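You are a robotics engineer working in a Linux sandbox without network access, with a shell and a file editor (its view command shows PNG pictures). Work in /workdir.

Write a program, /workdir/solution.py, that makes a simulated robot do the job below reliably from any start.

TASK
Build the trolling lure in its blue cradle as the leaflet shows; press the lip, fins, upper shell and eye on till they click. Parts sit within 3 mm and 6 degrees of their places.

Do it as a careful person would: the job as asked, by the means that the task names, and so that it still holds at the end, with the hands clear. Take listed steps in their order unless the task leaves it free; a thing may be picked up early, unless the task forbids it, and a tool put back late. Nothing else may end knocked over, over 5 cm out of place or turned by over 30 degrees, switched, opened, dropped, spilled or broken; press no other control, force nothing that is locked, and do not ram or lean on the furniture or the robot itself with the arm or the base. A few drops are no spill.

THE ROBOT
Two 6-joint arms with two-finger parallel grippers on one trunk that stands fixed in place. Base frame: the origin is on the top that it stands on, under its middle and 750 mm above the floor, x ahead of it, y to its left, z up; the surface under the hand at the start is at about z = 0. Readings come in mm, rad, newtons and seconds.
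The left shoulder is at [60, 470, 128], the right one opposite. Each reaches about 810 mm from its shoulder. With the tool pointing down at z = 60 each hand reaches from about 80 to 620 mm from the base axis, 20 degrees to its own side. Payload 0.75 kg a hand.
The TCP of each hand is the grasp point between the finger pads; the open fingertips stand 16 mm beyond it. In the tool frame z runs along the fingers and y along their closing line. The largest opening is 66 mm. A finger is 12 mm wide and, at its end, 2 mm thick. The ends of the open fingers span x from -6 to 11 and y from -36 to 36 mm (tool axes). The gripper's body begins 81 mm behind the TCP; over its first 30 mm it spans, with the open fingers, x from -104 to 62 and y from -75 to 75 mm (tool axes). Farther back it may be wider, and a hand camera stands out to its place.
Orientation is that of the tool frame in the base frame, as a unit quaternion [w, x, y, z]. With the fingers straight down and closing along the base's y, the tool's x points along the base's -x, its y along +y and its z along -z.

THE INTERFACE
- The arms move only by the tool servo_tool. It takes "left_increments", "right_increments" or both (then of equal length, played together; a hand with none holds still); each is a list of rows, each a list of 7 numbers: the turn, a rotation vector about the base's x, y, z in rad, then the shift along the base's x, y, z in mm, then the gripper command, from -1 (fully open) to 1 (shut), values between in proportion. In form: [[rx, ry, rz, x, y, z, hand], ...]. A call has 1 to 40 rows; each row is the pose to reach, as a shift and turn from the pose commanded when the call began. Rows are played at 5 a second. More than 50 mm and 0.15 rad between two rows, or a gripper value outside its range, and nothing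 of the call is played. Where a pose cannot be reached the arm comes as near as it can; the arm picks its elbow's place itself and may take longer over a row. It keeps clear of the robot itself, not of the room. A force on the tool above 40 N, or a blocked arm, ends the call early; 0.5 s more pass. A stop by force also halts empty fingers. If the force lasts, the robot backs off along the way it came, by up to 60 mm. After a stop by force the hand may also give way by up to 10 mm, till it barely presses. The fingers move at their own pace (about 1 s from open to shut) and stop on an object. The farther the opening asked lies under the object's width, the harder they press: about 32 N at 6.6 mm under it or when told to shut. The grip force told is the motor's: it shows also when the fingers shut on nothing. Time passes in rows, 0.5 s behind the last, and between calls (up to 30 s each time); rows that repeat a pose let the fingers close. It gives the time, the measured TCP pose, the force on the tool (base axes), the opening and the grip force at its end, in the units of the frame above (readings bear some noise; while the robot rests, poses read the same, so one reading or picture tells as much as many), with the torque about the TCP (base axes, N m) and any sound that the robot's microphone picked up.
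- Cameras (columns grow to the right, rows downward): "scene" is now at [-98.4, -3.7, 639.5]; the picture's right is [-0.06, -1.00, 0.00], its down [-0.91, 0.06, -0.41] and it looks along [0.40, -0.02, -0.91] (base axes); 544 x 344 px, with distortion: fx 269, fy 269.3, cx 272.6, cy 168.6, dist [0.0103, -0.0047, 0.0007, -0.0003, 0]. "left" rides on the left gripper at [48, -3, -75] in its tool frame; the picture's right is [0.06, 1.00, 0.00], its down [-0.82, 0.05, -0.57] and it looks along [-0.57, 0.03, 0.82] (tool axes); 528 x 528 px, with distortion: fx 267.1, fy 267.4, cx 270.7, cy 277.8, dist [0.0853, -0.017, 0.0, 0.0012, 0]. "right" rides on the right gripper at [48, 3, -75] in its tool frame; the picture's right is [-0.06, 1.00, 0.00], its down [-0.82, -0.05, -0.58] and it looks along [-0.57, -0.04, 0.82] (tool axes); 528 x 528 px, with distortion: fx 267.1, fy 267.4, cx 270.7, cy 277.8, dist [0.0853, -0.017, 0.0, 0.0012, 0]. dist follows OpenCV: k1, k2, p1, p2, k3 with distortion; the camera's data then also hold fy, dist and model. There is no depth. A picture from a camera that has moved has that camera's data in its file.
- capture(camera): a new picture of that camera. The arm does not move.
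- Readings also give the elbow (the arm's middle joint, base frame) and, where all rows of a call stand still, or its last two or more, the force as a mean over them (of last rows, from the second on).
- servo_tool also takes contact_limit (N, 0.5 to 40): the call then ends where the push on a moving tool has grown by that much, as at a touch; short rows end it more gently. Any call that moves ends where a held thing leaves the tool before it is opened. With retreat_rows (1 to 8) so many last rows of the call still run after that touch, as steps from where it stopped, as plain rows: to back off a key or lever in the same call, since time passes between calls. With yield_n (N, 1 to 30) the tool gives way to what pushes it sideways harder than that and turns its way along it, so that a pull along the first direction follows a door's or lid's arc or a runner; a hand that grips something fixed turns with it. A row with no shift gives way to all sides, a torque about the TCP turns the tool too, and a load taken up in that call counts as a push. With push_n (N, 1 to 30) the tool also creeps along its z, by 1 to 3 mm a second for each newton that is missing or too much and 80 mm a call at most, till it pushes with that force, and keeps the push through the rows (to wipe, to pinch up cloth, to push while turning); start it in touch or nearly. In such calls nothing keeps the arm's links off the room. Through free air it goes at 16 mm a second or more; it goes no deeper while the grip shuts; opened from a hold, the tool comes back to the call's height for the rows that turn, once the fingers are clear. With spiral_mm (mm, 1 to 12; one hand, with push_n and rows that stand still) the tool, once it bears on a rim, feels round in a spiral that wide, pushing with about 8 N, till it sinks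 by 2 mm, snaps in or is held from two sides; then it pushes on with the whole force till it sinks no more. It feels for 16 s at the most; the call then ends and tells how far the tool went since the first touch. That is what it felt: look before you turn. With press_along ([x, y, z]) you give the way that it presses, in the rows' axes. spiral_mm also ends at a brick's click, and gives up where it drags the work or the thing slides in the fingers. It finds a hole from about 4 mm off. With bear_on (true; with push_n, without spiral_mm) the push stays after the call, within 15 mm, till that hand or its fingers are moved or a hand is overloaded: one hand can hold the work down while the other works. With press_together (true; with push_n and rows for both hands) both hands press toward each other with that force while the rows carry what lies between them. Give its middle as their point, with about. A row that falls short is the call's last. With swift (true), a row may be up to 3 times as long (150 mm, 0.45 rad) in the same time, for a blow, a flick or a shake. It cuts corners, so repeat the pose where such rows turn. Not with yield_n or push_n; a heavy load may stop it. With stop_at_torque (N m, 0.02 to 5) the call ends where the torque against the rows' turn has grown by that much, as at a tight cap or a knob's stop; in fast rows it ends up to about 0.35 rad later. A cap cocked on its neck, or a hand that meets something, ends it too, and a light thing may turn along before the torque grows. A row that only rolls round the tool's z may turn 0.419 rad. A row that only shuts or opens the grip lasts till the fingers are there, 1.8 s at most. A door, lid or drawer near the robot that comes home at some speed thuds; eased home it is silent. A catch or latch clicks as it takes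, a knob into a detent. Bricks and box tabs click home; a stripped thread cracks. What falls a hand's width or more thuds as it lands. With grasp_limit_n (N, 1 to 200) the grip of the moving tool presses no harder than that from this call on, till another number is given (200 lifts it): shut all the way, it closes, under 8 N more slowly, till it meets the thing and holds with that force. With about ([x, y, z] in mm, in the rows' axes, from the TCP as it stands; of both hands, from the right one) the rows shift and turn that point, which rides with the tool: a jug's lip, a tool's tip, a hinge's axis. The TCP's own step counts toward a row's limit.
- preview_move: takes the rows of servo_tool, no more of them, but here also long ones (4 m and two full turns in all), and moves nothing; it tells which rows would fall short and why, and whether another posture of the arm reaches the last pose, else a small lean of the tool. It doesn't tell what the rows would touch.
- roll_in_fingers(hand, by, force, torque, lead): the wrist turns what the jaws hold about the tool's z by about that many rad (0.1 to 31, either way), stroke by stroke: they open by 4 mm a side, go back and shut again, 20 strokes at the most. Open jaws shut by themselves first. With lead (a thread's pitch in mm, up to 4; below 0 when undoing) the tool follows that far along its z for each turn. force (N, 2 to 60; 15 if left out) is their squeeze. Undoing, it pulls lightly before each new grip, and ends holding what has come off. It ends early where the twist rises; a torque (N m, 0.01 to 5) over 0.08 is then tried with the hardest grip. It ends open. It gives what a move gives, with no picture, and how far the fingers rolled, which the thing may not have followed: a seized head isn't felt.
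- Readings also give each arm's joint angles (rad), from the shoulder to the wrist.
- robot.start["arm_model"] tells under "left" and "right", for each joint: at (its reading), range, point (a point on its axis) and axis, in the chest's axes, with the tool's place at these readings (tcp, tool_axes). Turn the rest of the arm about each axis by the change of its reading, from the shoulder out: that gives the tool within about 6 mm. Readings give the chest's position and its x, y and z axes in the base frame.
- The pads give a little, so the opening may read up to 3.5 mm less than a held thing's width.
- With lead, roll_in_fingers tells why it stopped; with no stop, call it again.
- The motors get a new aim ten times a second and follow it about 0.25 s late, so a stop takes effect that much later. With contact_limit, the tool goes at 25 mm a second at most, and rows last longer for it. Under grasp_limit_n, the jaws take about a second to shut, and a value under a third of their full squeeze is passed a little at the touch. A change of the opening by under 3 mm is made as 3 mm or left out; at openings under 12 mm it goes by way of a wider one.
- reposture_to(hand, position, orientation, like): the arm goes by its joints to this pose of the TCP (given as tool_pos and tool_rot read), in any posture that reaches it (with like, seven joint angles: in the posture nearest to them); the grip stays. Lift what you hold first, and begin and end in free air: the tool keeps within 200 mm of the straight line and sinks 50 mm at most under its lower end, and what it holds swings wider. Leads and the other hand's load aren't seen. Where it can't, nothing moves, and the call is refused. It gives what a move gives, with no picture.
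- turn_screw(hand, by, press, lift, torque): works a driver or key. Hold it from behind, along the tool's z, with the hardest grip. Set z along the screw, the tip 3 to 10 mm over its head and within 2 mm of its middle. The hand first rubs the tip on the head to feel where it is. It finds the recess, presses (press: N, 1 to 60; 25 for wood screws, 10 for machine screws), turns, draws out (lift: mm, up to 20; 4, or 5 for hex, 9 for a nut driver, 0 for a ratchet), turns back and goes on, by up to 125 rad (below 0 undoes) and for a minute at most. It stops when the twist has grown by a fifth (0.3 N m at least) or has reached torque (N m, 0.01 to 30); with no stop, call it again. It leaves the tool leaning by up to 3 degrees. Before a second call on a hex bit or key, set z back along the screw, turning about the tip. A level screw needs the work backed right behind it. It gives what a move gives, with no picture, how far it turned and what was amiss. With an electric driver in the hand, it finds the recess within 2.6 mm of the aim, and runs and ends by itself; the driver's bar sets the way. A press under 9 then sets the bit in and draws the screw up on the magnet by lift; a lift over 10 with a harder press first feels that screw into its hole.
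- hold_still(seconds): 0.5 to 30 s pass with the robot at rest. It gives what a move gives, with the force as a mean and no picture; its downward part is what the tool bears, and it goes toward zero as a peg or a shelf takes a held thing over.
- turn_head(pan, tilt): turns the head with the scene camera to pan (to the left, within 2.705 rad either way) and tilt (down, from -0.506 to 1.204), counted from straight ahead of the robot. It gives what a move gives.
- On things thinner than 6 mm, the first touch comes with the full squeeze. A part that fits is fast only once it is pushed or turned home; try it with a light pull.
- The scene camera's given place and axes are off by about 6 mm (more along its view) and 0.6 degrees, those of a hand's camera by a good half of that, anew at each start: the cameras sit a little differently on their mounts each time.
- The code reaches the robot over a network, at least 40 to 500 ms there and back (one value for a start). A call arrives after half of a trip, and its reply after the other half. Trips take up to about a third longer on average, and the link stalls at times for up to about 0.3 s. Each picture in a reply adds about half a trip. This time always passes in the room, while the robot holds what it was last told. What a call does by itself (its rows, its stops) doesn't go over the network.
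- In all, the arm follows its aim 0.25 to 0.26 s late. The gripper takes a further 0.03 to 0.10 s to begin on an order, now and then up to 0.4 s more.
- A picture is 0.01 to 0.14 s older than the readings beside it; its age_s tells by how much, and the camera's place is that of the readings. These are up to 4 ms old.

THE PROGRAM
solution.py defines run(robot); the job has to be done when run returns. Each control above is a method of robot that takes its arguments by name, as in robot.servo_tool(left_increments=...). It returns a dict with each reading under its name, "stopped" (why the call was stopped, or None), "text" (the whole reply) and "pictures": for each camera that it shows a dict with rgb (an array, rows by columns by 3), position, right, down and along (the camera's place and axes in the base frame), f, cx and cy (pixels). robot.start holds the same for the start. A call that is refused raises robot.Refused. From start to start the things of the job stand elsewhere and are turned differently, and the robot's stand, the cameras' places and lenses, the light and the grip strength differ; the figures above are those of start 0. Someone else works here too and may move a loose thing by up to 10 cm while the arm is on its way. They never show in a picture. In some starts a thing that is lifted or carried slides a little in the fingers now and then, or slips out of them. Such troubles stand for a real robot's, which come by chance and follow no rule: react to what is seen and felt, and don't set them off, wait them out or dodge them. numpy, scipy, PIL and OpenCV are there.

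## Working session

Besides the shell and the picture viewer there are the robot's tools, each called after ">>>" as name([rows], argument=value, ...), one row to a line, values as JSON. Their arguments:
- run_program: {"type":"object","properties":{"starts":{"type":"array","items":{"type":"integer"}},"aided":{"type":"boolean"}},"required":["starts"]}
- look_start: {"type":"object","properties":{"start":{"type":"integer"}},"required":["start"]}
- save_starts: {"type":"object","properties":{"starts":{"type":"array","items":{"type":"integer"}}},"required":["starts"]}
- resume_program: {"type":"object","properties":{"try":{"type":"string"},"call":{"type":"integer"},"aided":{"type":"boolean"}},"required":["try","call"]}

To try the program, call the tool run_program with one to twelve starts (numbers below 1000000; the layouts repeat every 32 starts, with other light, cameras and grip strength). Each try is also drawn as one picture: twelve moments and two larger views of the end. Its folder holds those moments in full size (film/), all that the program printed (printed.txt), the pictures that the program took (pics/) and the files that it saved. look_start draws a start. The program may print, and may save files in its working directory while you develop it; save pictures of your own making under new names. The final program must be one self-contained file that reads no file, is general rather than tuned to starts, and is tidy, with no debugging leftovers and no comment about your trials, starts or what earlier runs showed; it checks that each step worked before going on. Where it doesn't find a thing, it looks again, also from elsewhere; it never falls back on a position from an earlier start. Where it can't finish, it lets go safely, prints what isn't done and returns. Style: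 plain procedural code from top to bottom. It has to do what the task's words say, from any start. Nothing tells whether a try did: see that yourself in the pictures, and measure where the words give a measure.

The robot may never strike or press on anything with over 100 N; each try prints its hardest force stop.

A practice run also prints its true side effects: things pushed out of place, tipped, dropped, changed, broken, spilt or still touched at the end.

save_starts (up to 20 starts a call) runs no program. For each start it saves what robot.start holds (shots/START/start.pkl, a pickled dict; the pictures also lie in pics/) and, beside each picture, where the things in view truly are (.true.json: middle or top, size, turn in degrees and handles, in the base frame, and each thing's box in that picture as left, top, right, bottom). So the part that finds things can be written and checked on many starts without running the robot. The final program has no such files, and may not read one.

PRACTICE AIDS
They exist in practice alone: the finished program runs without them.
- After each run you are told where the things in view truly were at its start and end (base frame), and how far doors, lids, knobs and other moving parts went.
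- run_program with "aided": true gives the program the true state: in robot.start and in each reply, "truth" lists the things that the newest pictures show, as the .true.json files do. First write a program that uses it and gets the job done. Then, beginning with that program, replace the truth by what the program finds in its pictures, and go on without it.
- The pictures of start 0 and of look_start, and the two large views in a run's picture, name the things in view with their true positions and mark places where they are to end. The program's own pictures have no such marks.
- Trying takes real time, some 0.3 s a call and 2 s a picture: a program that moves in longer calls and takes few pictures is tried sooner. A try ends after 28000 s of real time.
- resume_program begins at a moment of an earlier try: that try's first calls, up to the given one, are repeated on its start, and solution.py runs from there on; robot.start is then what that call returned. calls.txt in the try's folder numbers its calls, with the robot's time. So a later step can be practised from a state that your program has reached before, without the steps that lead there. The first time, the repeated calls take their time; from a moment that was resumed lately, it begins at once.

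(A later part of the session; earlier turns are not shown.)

View /workdir/v/b.png

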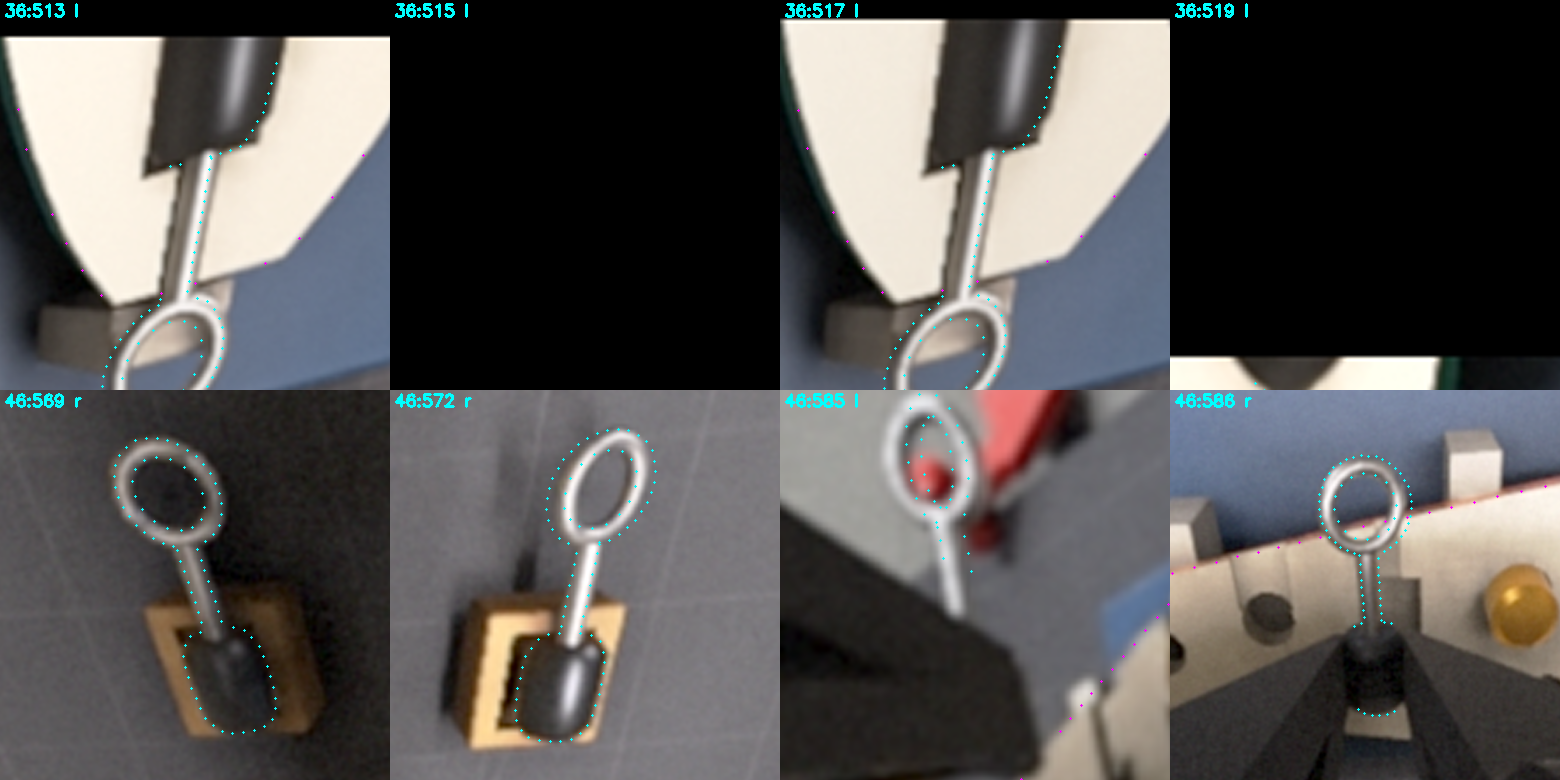

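```bash
cd /workdir; wc -l src/*; cat build.py; cat ed.py; cat res.py
```

```text
    89 src/a_frames.py
   277 src/b_arm.py
   280 src/c_sight.py
   187 src/d_parts.py
   226 src/e_room.py
   334 src/f_finding.py
   169 src/g_grasps.py
   377 src/h_handling.py
   206 src/i_job.py
  2145 total
import glob,sys
def source(): return ''.join(open(f).read() for f in sorted(glob.glob('/workdir/src/*.py')))
if __name__=='__main__':
    if len(sys.argv)>1:   # dev: python3 build.py exp.py
        open('/workdir/solution.py','w').write(source()+'\n\n'+open('/workdir/harness.py').read()+'\n\n'+open(sys.argv[1]).read())
    else: open('/workdir/solution.py','w').write(source())
    compile(open('/workdir/solution.py').read(),'solution.py','exec')
def sub(f,a,b):
    f='/workdir/'+(f if '.' in f else __import__('glob').glob('/workdir/src/%s_*.py'%f)[0][9:]); s=open(f).read(); assert s.count(a)==1,(f,s.count(a),a); open(f,'w').write(s.replace(a,b))
def fn(f,name,new):
    """replace top-level function `name` (up to the next top-level statement) by new text ('' deletes)"""
    import re
    f='/workdir/'+(f if '.' in f else __import__('glob').glob('/workdir/src/%s_*.py'%f)[0][9:]); s=open(f).read()
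    m=re.search(r'^def %s\(.*?(?=^\S|\Z)'%name,s,re.S|re.M) if False else None
    a=s.index('def %s('%name); assert a==0 or s[a-1]=='\n'; m=re.compile(r'^\S',re.M).search(s,s.index('\n',a)+1); b=m.start() if m else len(s)
    open(f,'w').write(s[:a]+(new.strip('\n')+('\n\n\n' if m else '\n') if new else '')+s[b:])
# python3 res.py run_start mark lastkind lastseat : exp for resuming; prints the call
import sys,re,gzip,pickle,os
run,kind,seat=sys.argv[1],sys.argv[2],int(sys.argv[3]); last=(sys.argv[4],int(sys.argv[5])) if len(sys.argv)>4 else (kind,seat)
s=open('exp.py').read(); s=s[:s.index('def experiment')]+"def experiment(robot):\n    restore(%r, %r); steps(robot, %r, %r)\n"%(run,kind+str(seat),(kind,seat),last)
open('exp_res.py','w').write(s); os.system('python3 build.py exp_res.py')
print('call',pickle.load(gzip.open('runs/%s/mark_%s%d.pkl'%(run,kind,seat)))[1])
```

```bash
cd /workdir; cat src/d_parts.py src/g_grasps.py
```

```text
# ---------------------------------------------------------------- the parts
#
# A part is a union of convex pieces, given by their corners. The lure's frame lies in the middle of
# the face between its shells, with y toward the nose and x toward the back.

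def prism(corners, half):
    return np.array([(x, y, z) for x, y in corners for z in (-half, half)], float)


def lathe(profile, count=20):
    """A body of revolution about z from (radius, height) pairs."""
    angle = np.arange(count) * 2 * np.pi / count
    grow = 2 / (1 + np.cos(np.pi / count))
    return np.vstack([np.c_[grow * r * np.cos(angle), grow * r * np.sin(angle), np.full(count, z)] for r, z in profile])


def circle(x, y, z, radius, bright, facing=1):
    """Edge points on a circle. Each has a place, an outward direction, the way its face looks and its inner side."""
    angle = np.arange(16) * np.pi / 8
    out = np.c_[np.cos(angle), np.sin(angle), 0 * angle]
    return np.c_[[x, y, z] + radius * out, out, np.tile([0, 0, facing, bright], (16, 1))]


def on_both_ends(z, radius):
    return np.vstack([circle(0, 0, side * z, radius, EITHER, side) for side in (1, -1)])


def border(corners, z, bright, spacing=4):
    """Edge points round a counter-clockwise polygon."""
    rows = []
    for a, b in zip(np.array(corners, float), np.roll(corners, -1, 0)):
        count = int(np.linalg.norm(b - a) / spacing) + 1
        rows += [[*a + (b - a) * (k + 0.5) / count, z, *unit([b[1] - a[1], a[0] - b[0], 0]), *UP, bright]
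                 for k in range(count)]
    return np.array(rows)


def lip_rim():
    """Both edges of the lip's narrow rim, which catches the light."""
    half = [(0, 7)] + [(y, z) for z, y in LIP_PADDLE]
    rows = border([(y, -z) for y, z in half] + half[::-1], 0, BRIGHT, 1.5)
    return np.array([[1.5 * side, y, z, side, 0, 0, 0, out_y, out_z, BRIGHT]
                     for y, z, _, out_y, out_z in rows[:, :5] for side in (1, -1)])


SHELL_WIDTHS = [(-106.2, 11.1), (-79, 16.4), (-54, 20.7), (-29, 24.3), (-10, 26.1), (10, 26.9), (34, 27.4), (52, 26.8),
                (66, 25.6), (81, 22.3), (93, 17.9), (101, 12.8), (106.2, 8.3)]
SHELL_RIM = [(w, y) for y, w in SHELL_WIDTHS] + [(-w, y) for y, w in SHELL_WIDTHS[::-1]]


def on_dome(x, y):
    """The point of the upper shell's outside over (x, y)."""
    width = np.interp(y, *np.transpose(SHELL_WIDTHS))
    rise = np.maximum(1 - np.abs(x / (width - 0.6)) ** 2.8, 0) ** (1 / 2.8)
    return np.stack(np.broadcast_arrays(x, y, rise * (0.68 * width + 0.5)), -1)


ACROSS = np.outer((-1, 1), (1, .997, .98, .95, .9, .82, .72, .6, .45, .27, .1)).ravel()
DOME = np.vstack([on_dome((w - 0.6) * ACROSS, y) for y, w in SHELL_WIDTHS])


def stripe_marks():
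    """The edges of the upper shell's black stripes."""
    rows = []
    for centre, width in ((-80.3, 9.8), (-57, 10), (-31.5, 10.1), (-4, 10.5), (23.5, 10.6), (48.9, 10.7)):
        x = np.interp(centre + 2, *np.transpose(SHELL_WIDTHS)) * np.array([-.72, -.6, -.2, 0, .3, .6])
        for side, bend in ((-1, (4.9, 3.7, .8, 0, -1.25, -3.2)), (1, (-1.4, -.9, -.1, 0, .15, .2))):
            y = centre + side * width / 2 + np.array(bend)
            outward = side * unit(np.c_[-np.gradient(y, x), 1 + 0 * x, 0 * x])
            rows.append(np.c_[on_dome(x, y), outward, np.tile([*UP, DARK], (len(x), 1))])
    return np.vstack(rows)


SEATS = {
    'lead': [pose((-10, 40, 0)), pose((-10, 16, 0))],
    'brass': [pose((-9, -8, 0)), pose((-7, -30, 0))],
    'ball': [pose((11, y, 0)) for y in (60, 34, 8)],
    'swivel': [pose((2, 90, 0)), pose((-11, 64, 0), spin(2, np.pi / 2)), pose((-5, -52, 0), spin(2, np.pi / 2))],
    'lip': [pose((-9, 83, 0), spin(2, np.radians(40)))],
    'belly fin': [pose((-5, -74, 0))], 'back fin': [pose((13, -24, 0))], 'tail fin': [pose((0, -95, 0))],
    'upper shell': [pose()], 'eye': [pose((5.2, 80.3, 16))]}
HOLES = {'lead': 6.7, 'brass': 5.7, 'ball': 7.0, 'belly fin': 4.7, 'back fin': 4.7, 'tail fin': 4.7}
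PEG = lathe([(3.7, -6), (4.5, -5.2), (4.5, 5.2), (3.7, 6)])
PEG_ENDS = on_both_ends(5.5, 4.2)
LIP_PADDLE = [(7, 16.5), (15.8, 24.5), (17.4, 36), (17.2, 41), (15, 45.6), (11.5, 48.4), (7, 49.5)]
TAIL_HALF = [(0, -13.3), (4.6, -13.3), (18.3, -33.3), (18.9, -35.5), (17.8, -38.2), (14.8, -39.6), (0, -35.8)]
RED, GREEN, YELLOW, AMBER, GREY = (1, -1, 0), (-.8, 1.3, -.5), (.5, .5, -1), (1.2, -.6, -.6), (.33, .34, .33)
# pieces; the mix of colours that sets the part off, and its side of the outline; edges on its top
SHAPES = {
    'lower shell': ([DOME * [1, 1, -1]], GREY, None, np.vstack(
        [border(SHELL_RIM, 0, BRIGHT)] + [circle(*T[:3, 3], r, DARK) for kind, r in HOLES.items() for T in SEATS[kind]]
        + [border(carry(T, box((-5.3, 5.3), (-6.4, 6.4), 0))[[0, 1, 3, 2], :2], 0, DARK) for T in SEATS['swivel']]
        + [border(carry(SEATS['lip'][0], box((-1.7, 1.7), (-.2, 13), 0))[[0, 1, 3, 2], :2], 0, DARK)])),
    'upper shell': ([DOME], YELLOW, BRIGHT, np.vstack([stripe_marks(), circle(*SEATS['eye'][0][:3, 3], 3.2, EITHER)])),
    'lead': ([lathe([(5.4, -11), (6.5, -9.9), (6.5, 9.9), (5.4, 11)])], GREY, EITHER,
             np.vstack([on_both_ends(11, 5.4), on_both_ends(9.9, 6.5)])),
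    'brass': ([lathe([(4.5, -10), (5.5, -9), (5.5, 9), (4.5, 10)])], YELLOW, BRIGHT,
              np.vstack([on_both_ends(10, 4.5), on_both_ends(9, 5.5)])),
    'ball': ([lathe([(6.04 * np.sin(a), 6.04 * np.cos(a)) for a in np.linspace(0, np.pi, 11)])], GREY, EITHER, None),
    'swivel': ([lathe([(3.6, -6), (4.7, -4), (5, 0), (4.7, 4), (3.6, 6)]) @ spin(0, np.pi / 2),
                lathe([(1.2, 6), (1.2, 18)], 8) @ spin(0, np.pi / 2),
                lathe([(5, -1), (5.7, -.7), (6, 0), (5.7, .7), (5, 1)]) + [0, 23, 0]], GREY, EITHER,
               on_both_ends(0, 4) + 23 * np.eye(10)[1]),
    'lip': ([box((-1.5, 1.5), (0, 17), (-7, 7)),
             np.array([(x, y, side * z) for z, y in LIP_PADDLE for side in (-1, 1) for x in (-1.5, 1.5)])],
            GREY, EITHER, lip_rim()),
    'belly fin': ([PEG, box((-14.5, 0), (-4.5, 4.5), (-1.5, 1.5)),
                   prism([(-15.5, 7.2), (-11.3, -19.5), (-21.5, -21), (-23.5, -20.1), (-30.4, -8.5), (-30.8, -5.5),
                          (-29.4, -3.4)], 1.5)], RED, BRIGHT, PEG_ENDS),
    'back fin': ([PEG, box((0, 14), (-4.5, 4.5), (-1.5, 1.5)),
                  prism([(14.9, 23.7), (30.5, 15.7), (32.5, 13.7), (33.2, 11), (25.3, -22.8), (23.7, -25.6), (21, -27),
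                         (10.5, -29.9)], 1.5)], GREEN, BRIGHT, PEG_ENDS),
    'tail fin': ([PEG, box((-4.5, 4.5), (-14, 0), (-1.5, 1.5)), prism(TAIL_HALF, 1.5),
                  prism(TAIL_HALF, 1.5) * [-1, 1, 1]], RED, BRIGHT, PEG_ENDS),
    'eye': ([lathe([(6.4, 0), (7, 1), (7, 4.5), (6, 7), (4, 8.5), (0, 9.3)]), lathe([(3, -5), (3, 0)])],
            AMBER, BRIGHT, circle(0, 0, 8.8, 3.2, DARK))}


def under_face(view, points):
    """Which points the lower shell's face hides."""
    eye, points = carry(inverse(view['face']), view['pose'][None, :3, 3]), carry(inverse(view['face']), points)
    x, y, _ = (points + (eye - points) * (points[:, 2] / (points[:, 2] - eye[:, 2]))[:, None]).T
    return (points[:, 2] < 0.5) & (np.abs(x) < np.interp(y, *np.transpose(SHELL_WIDTHS), left=0, right=0))


def silhouette(kind, view, T):
    """Points of the part on its outline in a view, with their pixels, outward normals and kinds of edge."""
    pieces, _, bright, marks = SHAPES[kind]
    points, at, normal, hulls, owner = [], [], [], [], []
    for number, piece in enumerate(pieces if bright else []):
        pixels = project(view, carry(T, piece))
        order = cv2.convexHull(pixels.astype(np.float32), returnPoints=False).ravel()
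        order = np.append(order, order[0])
        sides = np.diff(pixels[order], axis=0)
        length = np.r_[0, np.cumsum(np.linalg.norm(sides, axis=1))]
        count = int(np.clip(length[-1] / 3, 12, 120))
        walk = np.interp((np.arange(count) + 0.5) / count * length[-1], length, np.arange(len(length)))
        side, share = walk.astype(int), (walk % 1)[:, None]
        outward = unit(sides[:, ::-1] * [1, -1])
        points.append(piece[order[side]] * (1 - share) + piece[order[side + 1]] * share)
        normal.append(outward[side])
        owner.append(np.full(count, number))
        hulls.append((outward, (outward * pixels[order[:-1]]).sum(1)))
    rows = np.zeros((0, 8))
    if bright:
        points, normal, owner = np.vstack(points), np.vstack(normal), np.concatenate(owner)
        at = project(view, carry(T, points))
        shown = np.all([((at + 1.5 * normal) @ outward.T - level).max(1) > 0 for outward, level in hulls], axis=0)
        rows = np.c_[points, at, normal, np.full(len(at), bright)][shown]
    if marks is not None:
        outward, facing = marks[:, 3:6] @ T[:3, :3].T, marks[:, 6:9] @ T[:3, :3].T
        at, normal = image_normals(view, carry(T, marks[:, :3]), np.cross(facing, outward), outward)
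        shown = (facing @ unit(view['pose'][:3, 3] - T[:3, 3]) > 0.25) & (facing[:, 2] > 0.3)
        rows = np.vstack([rows, np.c_[marks[:, :3], at, normal, marks[:, 9]][shown]])
    rows = rows[sample(view['free'], rows[:, 3:5], False) > 0]
    if 'face' in view:
        rows = rows[~under_face(view, carry(T, rows[:, :3]))]
    return rows[:, :3], rows[:, 3:5], rows[:, 5:7], rows[:, 7]


def fit_part(kind, views, T, spread, reaches=(6, 4, 3, 2, 2), expected=None):
    """The part's pose that best fits its edges in the views, and the share of them that was found.

    spread tells how far it may be from the expected pose: about and along the mat's axes, or as a covariance."""
    expected = T if expected is None else expected
    prior = np.linalg.inv(np.diag(np.square(spread)) if np.ndim(spread) == 1 else spread)
    share = 0.0
    for reach in reaches:
        terms = []
        for view in views:
            points, at, normal, bright = silhouette(kind, view, T)
            if len(points) > 3:
                terms.append((view, points, normal, *find_edges(view, at, normal, bright, reach, SHAPES[kind][1])))
        if not terms:
            return T, 0.0
        weight = np.concatenate([term[4] for term in terms])
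        for _ in range(2):
            miss, J = slopes(lambda d: np.hstack([
                ((project(view, carry(displaced(T, d), points)) - found) * normal).sum(-1)
                for view, points, normal, found, _ in terms]), np.zeros(6), POSE_NOISE / 10)
            W = weight / (1 + (3 * miss / reach) ** 2) ** 2 * 4 / reach ** 2
            T = displaced(T, -np.linalg.solve(J.T @ (J * W[:, None]) + prior,
                                              J.T @ (W * miss) + prior @ displacement(expected, T)))
        share = (weight / (1 + (miss / 0.9) ** 2)).mean()
    return T, share


# ---------------------------------------------------------------- choosing a grasp

def grasps(width, contact, yaws, depths, leans=np.arange(-50, 51, 10), price=0.0):
    """Rows of a tool pose in a part's frame, the part's width there and a price. The fingers close level
    through a point, lean about their closing line and end so far past the point, which may lie
    toward their lower corner."""
    return [(pose(contact, spin(2, np.radians(yaw)) @ spin(1, np.radians(lean)) @ DOWN) @ pose((aside, 0, depth)),
             width, price + 1.2 * rank + 0.4 * abs(aside))
            for rank, depth in enumerate(depths) for yaw in yaws for lean in leans
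            for aside in {0, 2.5 * np.sign(np.sin(np.radians(2 * lean)).round(3)) * (width < 20)}]


def from_below(rows):
    return [(pose(R=spin(1, np.pi)) @ T, width, price) for T, width, price in rows]


ALONG_X, ALONG_Y, ANY_WAY, UPRIGHT = (90, 270), (0, 180), (0,), (-10, 0, 10)
GRASPS = {
    'lower shell': [row for y, price in ((8, 0), (37, 1), (22, 2)) for leans, more in (((0,), 0), (UPRIGHT, 2))
                    for row in grasps(54, (0, y, 0), ALONG_X, (6, 4), leans, price + more)],
    'upper shell': grasps(54, (0, 30, 5), ALONG_X, (3, 1.5), (-20, *UPRIGHT, 20)),
    'lead': grasps(13, (0, 0, 6.5), ANY_WAY, (3.5, 1.5)), 'brass': grasps(11, (0, 0, 6), ANY_WAY, (3.5, 1.5)),
    'ball': grasps(12, (0, 0, 0), ANY_WAY, (2.5, 1)),
    'swivel': grasps(10, (0, 0, 0), ALONG_X, (0.7,), (0,)) + grasps(10, (0, 0, 0), ALONG_X, (0.7,), price=3),
    'lip': grasps(3, (0, 7.5, 4.5), ALONG_X, (2.5, 1)), 'eye': grasps(14, (0, 0, 3), ANY_WAY, (1.8, 0.5)),
    'belly fin': grasps(9, (0, 0, 4), ALONG_Y, (2, 0.8)), 'back fin': grasps(9, (0, 0, 4), ALONG_Y, (2, 0.8)),
    'tail fin': grasps(9, (0, 0, 4), ALONG_X, (2, 0.8))}
# Grasps that only serve to turn a part over, to stand it up or to take it out of a corner.
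STEEP = (-90, -70, -60, 60, 70, 90)
TURNING = {kind: [from_below(GRASPS[kind])] for kind in ('lip', 'belly fin', 'back fin', 'tail fin')}
TURNING.update(lead=[grasps(13, (0, 0, 3), ANY_WAY, (2.5,), STEEP)], brass=[grasps(11, (0, 0, 3), ANY_WAY, (2.5,), STEEP)],
               eye=[grasps(14, (0, 0, 3), ANY_WAY, (2.5, 1), np.arange(60, 301, 10))])
BY_THE_ENDS = np.array([pose((0, 24.75, 0), spin(2, yaw) @ spin(1, lean) @ DOWN) @ pose((-5.3 * np.sign(lean), 0, 1.3))
                        for yaw in (0, np.pi) for lean in np.radians((-50, -47, 36, 39, 42))])
TURNING['lip'].append([(T, 49.5, 0) for T in BY_THE_ENDS])
TURNING['lip'] += [[(pose((0, y, 0), face @ ON_SIDE @ spin(2, yaw) @ DOWN) @ pose((0, 0, 1)), width, 0)
                    for face in OVER for yaw in (np.pi / 2, -np.pi / 2)] for y, width in ((38, 34.6), (9, 14))]
# How high over its seat a part meets the lure, and how high it may be when the fingers let go.
ENTRY = {'lower shell': 14, 'upper shell': 11, 'lead': 11, 'brass': 10, 'ball': 6.5, 'swivel': 5, 'lip': 7.5, 'eye': 6,
         'belly fin': 6, 'back fin': 6, 'tail fin': 6}
RELEASE = dict(dict.fromkeys(SHAPES, 0.7), lead=2.5, brass=2.5, ball=4, swivel=2.4)
LOWEST = dict(RELEASE, swivel=-1)      # a swivel that drops rolls over, so it is set right down
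# How much wider than a part the fingers stand when they go round it, and when they leave it.
PLAY, LEAVE = 9, 5


def nearest_same(kind, T, goal):
    """The goal, turned as near to T as the part's symmetry allows."""
    if kind == 'ball':
        return pose(goal[:3, 3], T[:3, :3])
    goals = goal @ SAME[kind]
    goal = goals[np.linalg.norm(gap(goals, T)[:, :3], axis=1).argmin()]
    return nudged(goal, gap(goal, T) * [0, 0, len(goals) > 2, 0, 0, 0])


def room_without(part):
    """The height map less this part, widened by several margins."""
    heights = height_map([part])
    return {by: widened(heights, by) for by in (0, 1, 3, 6, 10)}


def strain(hand, T, width, play, room):
    """How unwelcome poses are to the arm, and for what stands near the fingers."""
    cost = np.maximum(effort(hand, T), effort(hand, shifted(T, 25 * UP)))
    usable = np.isfinite(cost) & (T[..., 2, 2] < -0.55)
    fingers = carry(T[usable], np.vstack([finger_points(width - 2), finger_points(width + play)]))
    index = cells(fingers)
    prices = np.where(clearance(room[10], T[usable], BODY) > 6, 0, np.inf)
    for by, least, price in ((0, -1, 1000), (0, 0.2, 10), (1, 0.2, 3), (3, 0.2, 2), (6, 0.2, 0.7)):
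        prices += price * ((fingers[..., 2] - room[by][index]).min(-1) < least)
    cost[usable] += prices
    return np.where(usable & (cost < 1000), cost, np.inf)


def picks(hand, part, poses, width, room):
    """The lowest prices of taking the part with each of these grasps, and the tool's poses for it."""
    T = part['pose'] @ WAYS[part['kind']][:, None] @ poses
    prices = strain(hand, T, width, PLAY, room) + 0.1 * way_to(hand, T)
    for failed in WORLD['failed grasps']:
        prices += 3 * (np.linalg.norm(T[..., :3, :] - failed[:3], axis=-2) < [.3, .3, .3, 8]).all(-1)
    return prices.min(0), T[prices.argmin(0), np.arange(len(poses))]


def fittings(hand, kind, goal, poses, width, room):
    """The prices of these grasps at a goal and the tool's poses, for each way that the part may lie there."""
    T = shifted(goal, RELEASE[kind] * UP) @ WAYS[kind][:, None] @ poses
    return strain(hand, T, width, LEAVE, room) + 0.6 * np.abs(T[..., 1, 1]), T


def direct_plan(hand, part, goal, room):
    """The best way for a hand to take the part straight to its goal."""
    poses, widths, prices = (np.array(column) for column in zip(*GRASPS[part['kind']]))
    more, T = picks(hand, part, poses, widths[0], room)
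    prices = prices + more + fittings(hand, part['kind'], goal, poses, widths[0], room)[0].min(0)
    return {'price': prices.min(), 'hand': hand, 'tool': T[prices.argmin()], 'width': widths[0], 'rest': None}


def free_spots(part, hands, heights):
    """A few places on the mat with room for the part, which these hands reach with ease."""
    spots = box(np.arange(-130, 131, 8), np.arange(-290, 291, 8), MAT_TOP)
    level = cv2.distanceTransform((heights == MAT_TOP).astype(np.uint8), cv2.DIST_L2, 5)[cells(spots)]
    cost = (np.maximum(min(RADII[part['kind']], 30) + 22 - level, 0) * 12
            + np.linalg.norm(spots - part['pose'][:3, 3], axis=1) / 5
            + sum(np.maximum(np.abs(np.linalg.norm(spots - shoulder(hand), axis=1) - 410) - 70, 0) for hand in hands))
    best = []
    for _ in range(3):
        best.append(spots[cost.argmin()])
        cost[np.linalg.norm(spots - best[-1], axis=1) < 45] = np.inf
    return best


def set_on(kind, spot, R):
    """The poses of a part, turned like this, with its middle over a spot and its lowest point just above it."""
    T = pose(spot - R @ MIDDLES[kind], R)
    T[..., 2, 3] = spot[2] + 0.5 - (R[..., 2, :] @ np.vstack(SHAPES[kind][0]).T).min(-1)
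    return T


def tilt_of(kind, R):
    """How far a part that is turned like this is from lying as it does in the lure."""
    upright = (R[..., 2, :] @ WAYS[kind][:, :3, 2].T).max(-1)
    return np.arccos(np.clip(upright, -1, 1)) * (kind != 'ball')


LEVEL_TURNS = (YAWS[:, None] @ spin(1, np.radians(np.arange(-50, 51, 10))) @ DOWN).reshape(-1, 3, 3)
# A lip must be stood up exactly or laid flat; one that is upside down is let go at a slant, to topple.
LIP_RESTS = np.vstack([RESTING['lip']] + [YAWS @ spin(1, roll) for roll in (-np.pi / 2, 2.6, -2.6)])


def best_rest(hand, part, in_hand, width, spots, room):
    """The price of the best way to set down a part that is held like this, and the part's pose there."""
    kind = part['kind']
    R = LEVEL_TURNS @ in_hand[:3, :3]
    R = LIP_RESTS if kind == 'lip' else R[tilt_of(kind, R) < tilt_of(kind, R).min() + 0.4]
    tilt = tilt_of(kind, R)
    rests = np.array([set_on(kind, spot, R) for spot in spots])
    prices = strain(hand, rests @ inverse(in_hand), width, LEAVE, room) + 14 * tilt + 0.3 * np.arange(len(spots))[:, None]
    if kind == 'lip':
        flat = np.isfinite(prices) & (np.abs(R[:, 2, 0]) > 0.9)
        standing_up = [strain(side, rests[flat][:, None] @ BY_THE_ENDS, 49.5, PLAY, room) for side in HANDS if flat.any()]
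        prices[flat] += np.sort(np.hstack(standing_up)).clip(0, 20)[:, :3].mean(1) if flat.any() else 0
    return prices.min(), rests.reshape(-1, 4, 4)[prices.argmin()]


def relay_plan(hand, part, goal, room):
    """The best way for a hand to set the part down again, better placed and turned for its way to the goal."""
    placer = min(HANDS, key=lambda side: np.linalg.norm(goal[:3, 3] - shoulder(side)))
    spots, plans = free_spots(part, (hand, placer), room[0]), [{'price': np.inf}]
    for rows in [GRASPS[part['kind']]] + TURNING.get(part['kind'], []):
        poses, widths, prices = (np.array(column) for column in zip(*rows))
        more, T = picks(hand, part, poses, widths[0], room)
        prices, leans = prices + more, np.arctan2(poses[:, 2, 0], -poses[:, 2, 2]).round(2)
        for lean in np.unique(leans[np.isfinite(prices)]):
            best = np.where(leans == lean, prices, np.inf).argmin()
            price, rest = best_rest(hand, part, inverse(T[best]) @ part['pose'], widths[0], spots, room)
            plans.append({'price': prices[best] + price, 'hand': hand, 'tool': T[best], 'width': widths[0], 'rest': rest})
    return min(plans, key=lambda plan: plan['price'])


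def plan_for(part, goal, patience, hands=HANDS):
    """The best direct plan, or the best one by way of the mat if that is cheaper by more than the patience."""
    room = room_without(part)
    plans = [direct_plan(hand, part, goal, room) for hand in hands]
    if min(plan['price'] for plan in plans) > patience:
        relays = [relay_plan(hand, part, goal, room) for hand in hands]
        plans += [dict(plan, price=plan['price'] + patience) for plan in relays]
    return min(plans, key=lambda plan: plan['price'])
```

```bash
cd /workdir; cat src/h_handling.py
```

```text
# ---------------------------------------------------------------- taking a part

def lure():
    return next(part for part in PARTS if part['kind'] == 'lower shell')


def views_on(part, views):
    """The views, less what the other parts hide of this one."""
    shell, centre = lure(), middle(part['kind'], part['pose'])
    if part is shell:
        return [without(view, [other for other in PARTS if other is not shell], 5) for view in views]
    others = [other for other in PARTS if other is not part and not ('shell' in other['kind'] and other['seat'] == 0)]
    return [dict(without(view, [other for other in others if (middle(other['kind'], other['pose']) - centre)
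                                @ unit(view['pose'][:3, 3] - centre) > 2]), face=shell['pose']) for view in views]


def backed(T, by):
    return T @ pose((0, 0, -by))


def approach(robot, hand, T):
    """Brings the fingers to T along their own direction."""
    settle(robot, hand, backed(T, 16), within=1.0)
    for back in (9, 4, 1):
        step_to(robot, hand, backed(T, back)[:3, 3])
    settle(robot, hand, T, within=0.5, angle=0.1)


def shut(robot, hand):
    ARMS[hand]['grip'] = 1.0
    slide(robot, hand, (0, 0, 0), hold=3, grasp_limit_n=200)


def holds(hand, width):
    return max(width - 3.6, 0.6) < ARMS[hand]['width'] < width + 1.5


def confirm(part, views):
    """Fits a lying part anew; tells whether it is still there."""
    kind, views = part['kind'], views_on(part, views)
    found = settled(kind, views, part['pose'])
    trace('confirm', part, found)
    if found['score'] < 0.7 * SURE[kind]:
        WORLD['doubted'].append((kind, middle(kind, part['pose'])))
        return False
    part['pose'] = rested(kind, views, found['pose'])
    return True


SIDE_STEPS = pose([(0, 55, -10), (0, -55, -10), (0, 35, -35), (0, -35, -35), (-25, 0, -30), (25, 0, -30), (0, 0, -40)])


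def opening(plan):
    return plan['width'] + PLAY + 3 * (plan['width'] > 40)


def inspect(robot, plan):
    """Views from both sides of the planned grasp and from above it."""
    hand, T = plan['hand'], backed(plan['tool'], 28)
    aim_grip(hand, opening(plan))
    sides = T @ SIDE_STEPS
    usable = (effort(hand, sides) < 11) & (clearance(widened(height_map(), 10), sides, hand_points(hand)) > 8)
    return [look(robot, hand) for place in [*sides[usable][:2], T] if travel(robot, hand, place)]


def take(robot, part, plan):
    """Picks a part up; tells whether the hand has it."""
    hand, T, width = plan['hand'], plan['tool'], plan['width']
    aim_grip(hand, opening(plan))
    if not is_near(tool(hand), backed(T, 28), 20, 0.2):
        travel(robot, hand, backed(T, 25))
    approach(robot, hand, T)
    trace('at', hand, T, plan['price'])
    if is_near(tool(hand), T, 4, 0.15):
        if part['kind'] == 'lip' and width > 3:
            sink(robot, hand, T[2, 3] - 2.5, 4)
        shut(robot, hand)
        if ARMS[hand]['width'] > width + 1.5:
            trace('wide', ARMS[hand]['width'])
            open_to(robot, hand, opening(plan))
            settle(robot, hand, backed(T, 1.5), within=0.4, angle=0.1)
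            shut(robot, hand)
        trace('shut', ARMS[hand]['width'])
        if holds(hand, width):
            in_hand = inverse(tool(hand)) @ part['pose']
            in_hand[1, 3] = (inverse(T) @ part['pose'])[1, 3]
            part.update({'hand': hand, 'in hand': in_hand, 'as taken': in_hand, 'width': width, 'seat': None})
            move(robot, hand, shifted(tool(hand), 22 * UP), 6.0)
        elif ARMS[hand]['width'] < 1:
            WORLD['doubted'].append((part['kind'], middle(part['kind'], part['pose'])))
    trace('lifted', hand)
    if part['hand'] and holds(hand, width):
        return True
    WORLD['failed grasps'].append(T)
    let_go(robot, hand)
    return False


def lift(robot, hand, by):
    bear(robot, hand, 0 * UP)
    move(robot, hand, shifted(tool(hand), by * UP), 5.0)


def let_go(robot, hand):
    """Opens the fingers a little and draws them off."""
    for part in PARTS:
        if part['hand'] == hand:
            part['hand'] = None
    if touches(hand):
        bear(robot, hand, -2.5 * UP)
    open_to(robot, hand, ARMS[hand]['width'] + 1.5 + LEAVE)
    T = tool(hand)
    step_to(robot, hand, backed(T, 7)[:3, 3])
    move(robot, hand, backed(T, 26), 6.0)


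def put_down(robot, part, rest):
    """Sets the held part down on the mat, level if it is nearly so."""
    hand, kind = part['hand'], part['kind']
    R = levelled(kind, rest[:3, :3], RESTING[kind])
    if np.trace(R.T @ rest[:3, :3]) > 2.96:
        rest = set_on(kind, np.array([*middle(kind, rest)[:2], MAT_TOP]), R)
    T = rest @ inverse(part['in hand'])
    travel(robot, hand, shifted(T, 22 * UP))
    if holds(hand, part['width']):
        settle(robot, hand, shifted(T, 8 * UP), within=2.0, angle=0.012 if kind == 'lip' else 0.04)
        sink(robot, hand, T[2, 3] - 1.5, 4)
    trace('down', displacement(rest, part['pose']), ARMS[hand]['force'])
    let_go(robot, hand)


# ---------------------------------------------------------------- watching the lure and the held part

def seat_pose(kind, seat):
    return CRADLE if kind == 'lower shell' else lure()['pose'] @ SEATS[kind][seat]


def place_lure(T):
    """Notes where the lure is, with all that sits in it."""
    lure()['pose'] = T
    for part in PARTS:
        if part['seat'] is not None and part is not lure():
            part['pose'] = seat_pose(part['kind'], part['seat'])


def refit(part, views, spread, others, shifts):
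    """The part fitted from where it was, or from one of the other poses if that does clearly better; and its share."""
    kind, views, fits = part['kind'], views_on(part, views), []
    slid = sorted((slide_over(kind, views, T, shifts) for T in others), key=lambda tried: -tried[0])
    for start in [part['pose']] + [T for _, T in slid[:2]]:
        T, share = fit_part(kind, views, start, spread, (6, 4, 3, 2, 2) if 'shell' in kind else (4, 3, 2, 2))
        far = np.linalg.norm(displacement(part['pose'], T).reshape(2, 3), axis=1) @ [0.4, 0.01]
        fits.append((share - 0.08 * bool(fits) - far * min(2 * fits[0][1] if fits else 1, 1), share, T))
    _, share, T = max(fits, key=lambda fit: fit[0])
    return T, share


def see_lure(views):
    """Fits the lure anew; tells whether it lies home in its cradle."""
    top = next((part for part in PARTS if part['kind'] == 'upper shell' and part['seat'] is not None), lure())
    tipped = CRADLE @ pose(R=spin(0, np.arange(-.2, .21, .05)))
    T, share = refit(top, views, [.02, .04 if top is lure() else .004, .01, 1.5, 1.5, 1.5], tipped,
                     box((0,), np.arange(-16, 17, 2), np.arange(0, 9, 2)))
    trace('lure', T, share)
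    if share > 0.25:
        place_lure(T)
    off = np.abs(gap(CRADLE, lure()['pose']))
    return (off < np.array([0.02, 0.075, 0.04, 2.5, 2.5, 2]) + (top is not lure()) * np.array([.02, 0, 0, 0, 1, 4])).all()


def see_held(part, views, jolted):
    """Fits a held part anew, also where it has slid. Lead shows too faintly for a wide search, and a ball needs none."""
    kind, T = part['kind'], tool(part['hand'])
    axes = np.kron(np.eye(2), T[:3, :3])
    spread = axes @ np.diag(np.square([.05, .06, .05, 2, .6, 2])) @ axes.T
    if kind == 'lead' and not jolted:
        fitted, share = fit_part(kind, views_on(part, views), T @ part['as taken'], spread / 40, (3, 2, 2))
    else:
        fitted, share = refit(part, views, spread, T @ pose(R=spin(1, np.arange(-.3, .31, .1))) @ part['in hand'],
                              box(np.arange(-6, 6.1), (0,), np.arange(-6, 6.1)) @ T[:3, :3].T)
    trace('held', inverse(T) @ fitted, part['in hand'], share)
    if share > 0.25 and kind != 'ball':
        in_hand = inverse(T) @ fitted
        swing = turn_vector(in_hand[:3, :3] @ part['as taken'][:3, :3].T)[1]
        if 'shell' in kind and abs(swing) > 0.07:
            # A shell may swing freely about the closing line; it then levels itself as it is set down.
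            pivot = pose((0, 0, min(inverse(part['as taken'])[2, 3], 0)))
            in_hand = pivot @ pose(R=spin(1, -swing)) @ inverse(pivot) @ in_hand
            trace('swing', swing)
        part['pose'], part['in hand'] = T @ in_hand, in_hand


# ---------------------------------------------------------------- putting a part in its place

CLICKING = {'lip': (0, 8.5, 7), 'belly fin': (0, 0, 6), 'back fin': (0, 0, 6), 'tail fin': (0, 0, 6),
            'upper shell': (0, 5, 18.7), 'eye': (0, 0, 9.3)}      # and where a finger presses each
# The lip enters its slot with its inner corner first, and a little outside its place.
LIP_ENTRY = pose((0, 1.0, 0), spin(0, 0.03))


def aim_pose(part, seat, height):
    """The held part's pose at this height on its way into its seat."""
    goal = seat_pose(part['kind'], seat)
    entry = goal @ LIP_ENTRY if part['kind'] == 'lip' else goal
    return shifted(nearest_same(part['kind'], part['pose'], entry), height * goal[:3, 2])


def height_over(part, seat):
    return gap(seat_pose(part['kind'], seat), part['pose'])[5]


def bring(robot, part, seat):
    """Carries the held part over its seat, with the other hand watching; tells whether it got there."""
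    hand, kind, goal = part['hand'], part['kind'], seat_pose(part['kind'], seat)
    prices, T = fittings(hand, kind, goal, inverse(part['in hand'])[None], part['width'], room_without(part))
    best = (np.minimum(prices, 50 + effort(hand, T)) + 0.1 * way_to(hand, T)).argmin()
    travel(robot, hand, shifted(T[best, 0], (ENTRY[kind] + 13) * UP))
    if holds(hand, part['width']):
        watch(robot, OTHER[hand], middle(kind, goal) + 10 * UP, goal[:3, 0] * (kind == 'lip'))
    return holds(hand, part['width'])


def line_up(robot, part, seat, jolted):
    """Lines the held part up just over its seat, by both cameras; tells whether it is there and still in the hand."""
    hand, kind = part['hand'], part['kind']
    angle = 0.008 if 'shell' in kind else 0.02 if kind == 'lip' else 0.03
    for attempt in range(5):
        views = [look(robot, side) for side in HANDS]
        if kind != 'lower shell':
            see_lure(views)
        see_held(part, views, jolted)
        aim, point = aim_pose(part, seat, ENTRY[kind] + 2.5), part['in hand'][:3, 3]
        T, miss = aim @ inverse(part['in hand']), displacement(part['pose'], aim)
        trace('miss', miss)
        if np.hypot(*miss[3:5]) < 0.6 and abs(miss[5]) < 1.5 and np.linalg.norm(miss[:3]) < 1.5 * angle:
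            break
        if np.linalg.norm(miss[:3]) > angle * (1.5 if attempt else 1) and joint_room(hand, T) > -0.1:
            settle(robot, hand, shifted(T, 9 * UP), point, 9, angle)
        if part['pose'][2, 3] > aim[2, 3] + 7:
            step_to(robot, hand, aim[:3, 3] + 3 * UP, point)
        settle(robot, hand, T, point, 0.35, 4)
        if ARMS[hand]['force'][2] > 8:
            trace('bumped')
            lift(robot, hand, 6)
            jolted = True
        if not holds(hand, part['width']):
            return False
    return is_near(part['pose'], aim, 4, 0.12)


def lower(robot, part, seat):
    """Lowers the held part into its seat, feeling for it if it lands on the rim; tells whether it went in."""
    hand, kind, point = part['hand'], part['kind'], part['in hand'][:3, 3]
    for height in (ENTRY[kind] + 0.3, ENTRY[kind] - 2):
        step_to(robot, hand, aim_pose(part, seat, height)[:3, 3], point)
    bottom = tool(hand)[2, 3] - height_over(part, seat) + LOWEST[kind]
    inside = max(ENTRY[kind] - 2.8, RELEASE[kind] + 1)
    sink(robot, hand, bottom)
    trace('low', gap(seat_pose(kind, seat), part['pose'])[3:], ARMS[hand]['force'])
    if height_over(part, seat) > inside and kind != 'lower shell':
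        feel(robot, hand)
        sink(robot, hand, bottom)
        trace('felt', gap(seat_pose(kind, seat), part['pose'])[3:], ARMS[hand]['force'])
    return height_over(part, seat) < inside


def rock(robot, hand):
    """Pushes the held lure down and toward each of the cradle's stops, so that it drops between them."""
    for force in ((0, 0, -8), (0, 17, -8), (0, -17, -8), (0, 5, -8)):
        bear(robot, hand, np.array(force, float))
        trace('rock', tool(hand)[:3, 3], ARMS[hand]['force'])


def press(robot, hand, clicks, most):
    """Presses down harder and harder, till more than so many clicks have been heard."""
    for force in range(12, most + 1, 3):
        if WORLD['clicks'] > clicks or ARMS[hand]['force'][2] < force - 1 and bear(robot, hand, -force * UP)['stopped']:
            break
        trace('press', force, tool(hand)[:3, 3], ARMS[hand]['force'].round())


def poke(robot, hand, part, clicks):
    """Presses a part that sits in its seat with the ends of the shut fingers, till it clicks."""
    T = pose(carry(part['pose'], np.array([CLICKING[part['kind']]]))[0] + 3 * UP, tool_turns((0, 10, 20)))
    across = np.abs(T[:, :3, 0] @ part['pose'][:3, 1]) * (part['kind'] == 'lip')
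    T = T[(np.minimum(strain(hand, T, 2, 0, room_without(part)), 50 + effort(hand, T)) + 0.3 * way_to(hand, T)
           + 6 * across).argmin()]
    ARMS[hand]['grip'] = 1.0
    travel(robot, hand, backed(T, 22))
    approach(robot, hand, T)
    sink(robot, hand, T[2, 3] - 5)
    trace('poke', tool(hand)[:3, 3] - T[:3, 3] + 3 * UP, ARMS[hand]['force'])
    press(robot, hand, clicks, 24 if part['kind'] == 'lip' else 30)
    bear(robot, hand, 0 * UP)
    move(robot, hand, backed(T, 24), 6.0)


def put_in(robot, part, seat, clicks):
    """Puts the held part into its seat, presses it home and lets go; tells whether it may be there now."""
    hand, kind, went_in = part['hand'], part['kind'], False
    for attempt in range(4):
        if bring(robot, part, seat) and line_up(robot, part, seat, attempt > 0):
            went_in = lower(robot, part, seat) or WORLD['clicks'] > clicks
        if went_in or not holds(hand, part['width']):
            break
        lift(robot, hand, 10)
    if not holds(hand, part['width']):
        trace('LOST', part)
        went_in = 'shell' not in kind and np.hypot(*gap(seat_pose(kind, seat), part['pose'])[3:5]) < 8
    elif not went_in:
        room = room_without(part)
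        put_down(robot, part, best_rest(hand, part, part['in hand'], part['width'], free_spots(part, [hand], room[0]), room)[1])
    elif kind == 'lower shell':
        rock(robot, hand)
    elif kind in CLICKING:
        if kind == 'lip' and WORLD['clicks'] == clicks:
            inward = seat_pose(kind, seat) @ pose((0, -0.7, height_over(part, seat)))
            step_to(robot, hand, inward[:3, 3], part['in hand'][:3, 3])
        press(robot, hand, clicks, 24)
    if part['hand']:
        let_go(robot, hand)
    if went_in:
        part['seat'], part['pose'] = seat, seat_pose(kind, seat)
    return went_in


def reseat(robot):
    """Takes the lure by its sides, where it rides on one of the cradle's stops, and rocks it in; gives the idle hand."""
    T = lure()['pose'] @ np.array([row[0] for row in GRASPS['lower shell']])
    _, hand, best = min((price, hand, best) for hand in HANDS
                        for best, price in enumerate(effort(hand, T) + 0.1 * way_to(hand, T) + 0.02 * T[:, 1, 3]))
    aim_grip(hand, 66)
    travel(robot, hand, backed(T[best], 35))
    approach(robot, hand, T[best])
    goal = CRADLE @ inverse(lure()['pose']) @ tool(hand)
    shut(robot, hand)
    if holds(hand, 54):
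        if np.linalg.norm(gap(CRADLE, lure()['pose'])[3:5]) > 2:
            settle(robot, hand, shifted(goal, 8 * UP), within=0.6)
        sink(robot, hand, goal[2, 3])
        rock(robot, hand)
        place_lure(CRADLE)
    let_go(robot, hand)
    return OTHER[hand]


def lure_is_home(robot, watcher=None):
    """Looks whether the lure lies home in its cradle, and puts that right; gives the views that show it so, if any.

    A watcher is sent for if neither hand sees both ends."""
    ends = carry(CRADLE, box(0, (-80, 80), 0))
    for _ in range(4):
        views = [look(robot, hand) for hand in HANDS]
        if watcher and not any(in_sight(view, ends).all() for view in views) and watch(robot, watcher, CRADLE[:3, 3]):
            views.append(look(robot, watcher))
        WORLD['lure home'] = see_lure(views)
        if WORLD['lure home']:
            return views
        trace('reseat')
        watcher = reseat(robot)
    return []


def sits(part, views):
    """Whether the views show a part in its seat. The seats' own rims must not pass for a ball or a swivel's barrel."""
    kind, T = part['kind'], part['pose']
    views = [view for view in views_on(part, views) if in_sight(view, carry(T, CLOUDS[kind][::20])).mean() > 0.4]
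    if kind == 'ball':
        T, glint = by_shine(views, T)
        share = glint * outshines(views, T[:3, 3], (4,)) * is_near(T, part['pose'], 4, 1)
    else:
        views = [without(view, [{'kind': 'ball', 'pose': T}] * (kind == 'swivel'), 8) for view in views]
        T, share = fit_part(kind, views, T, [.02] * 3 + [.5, .5, .7], (3, 2, 2))
    trace('seat', displacement(part['pose'], T), share, len(views))
    return share > 0.3
```

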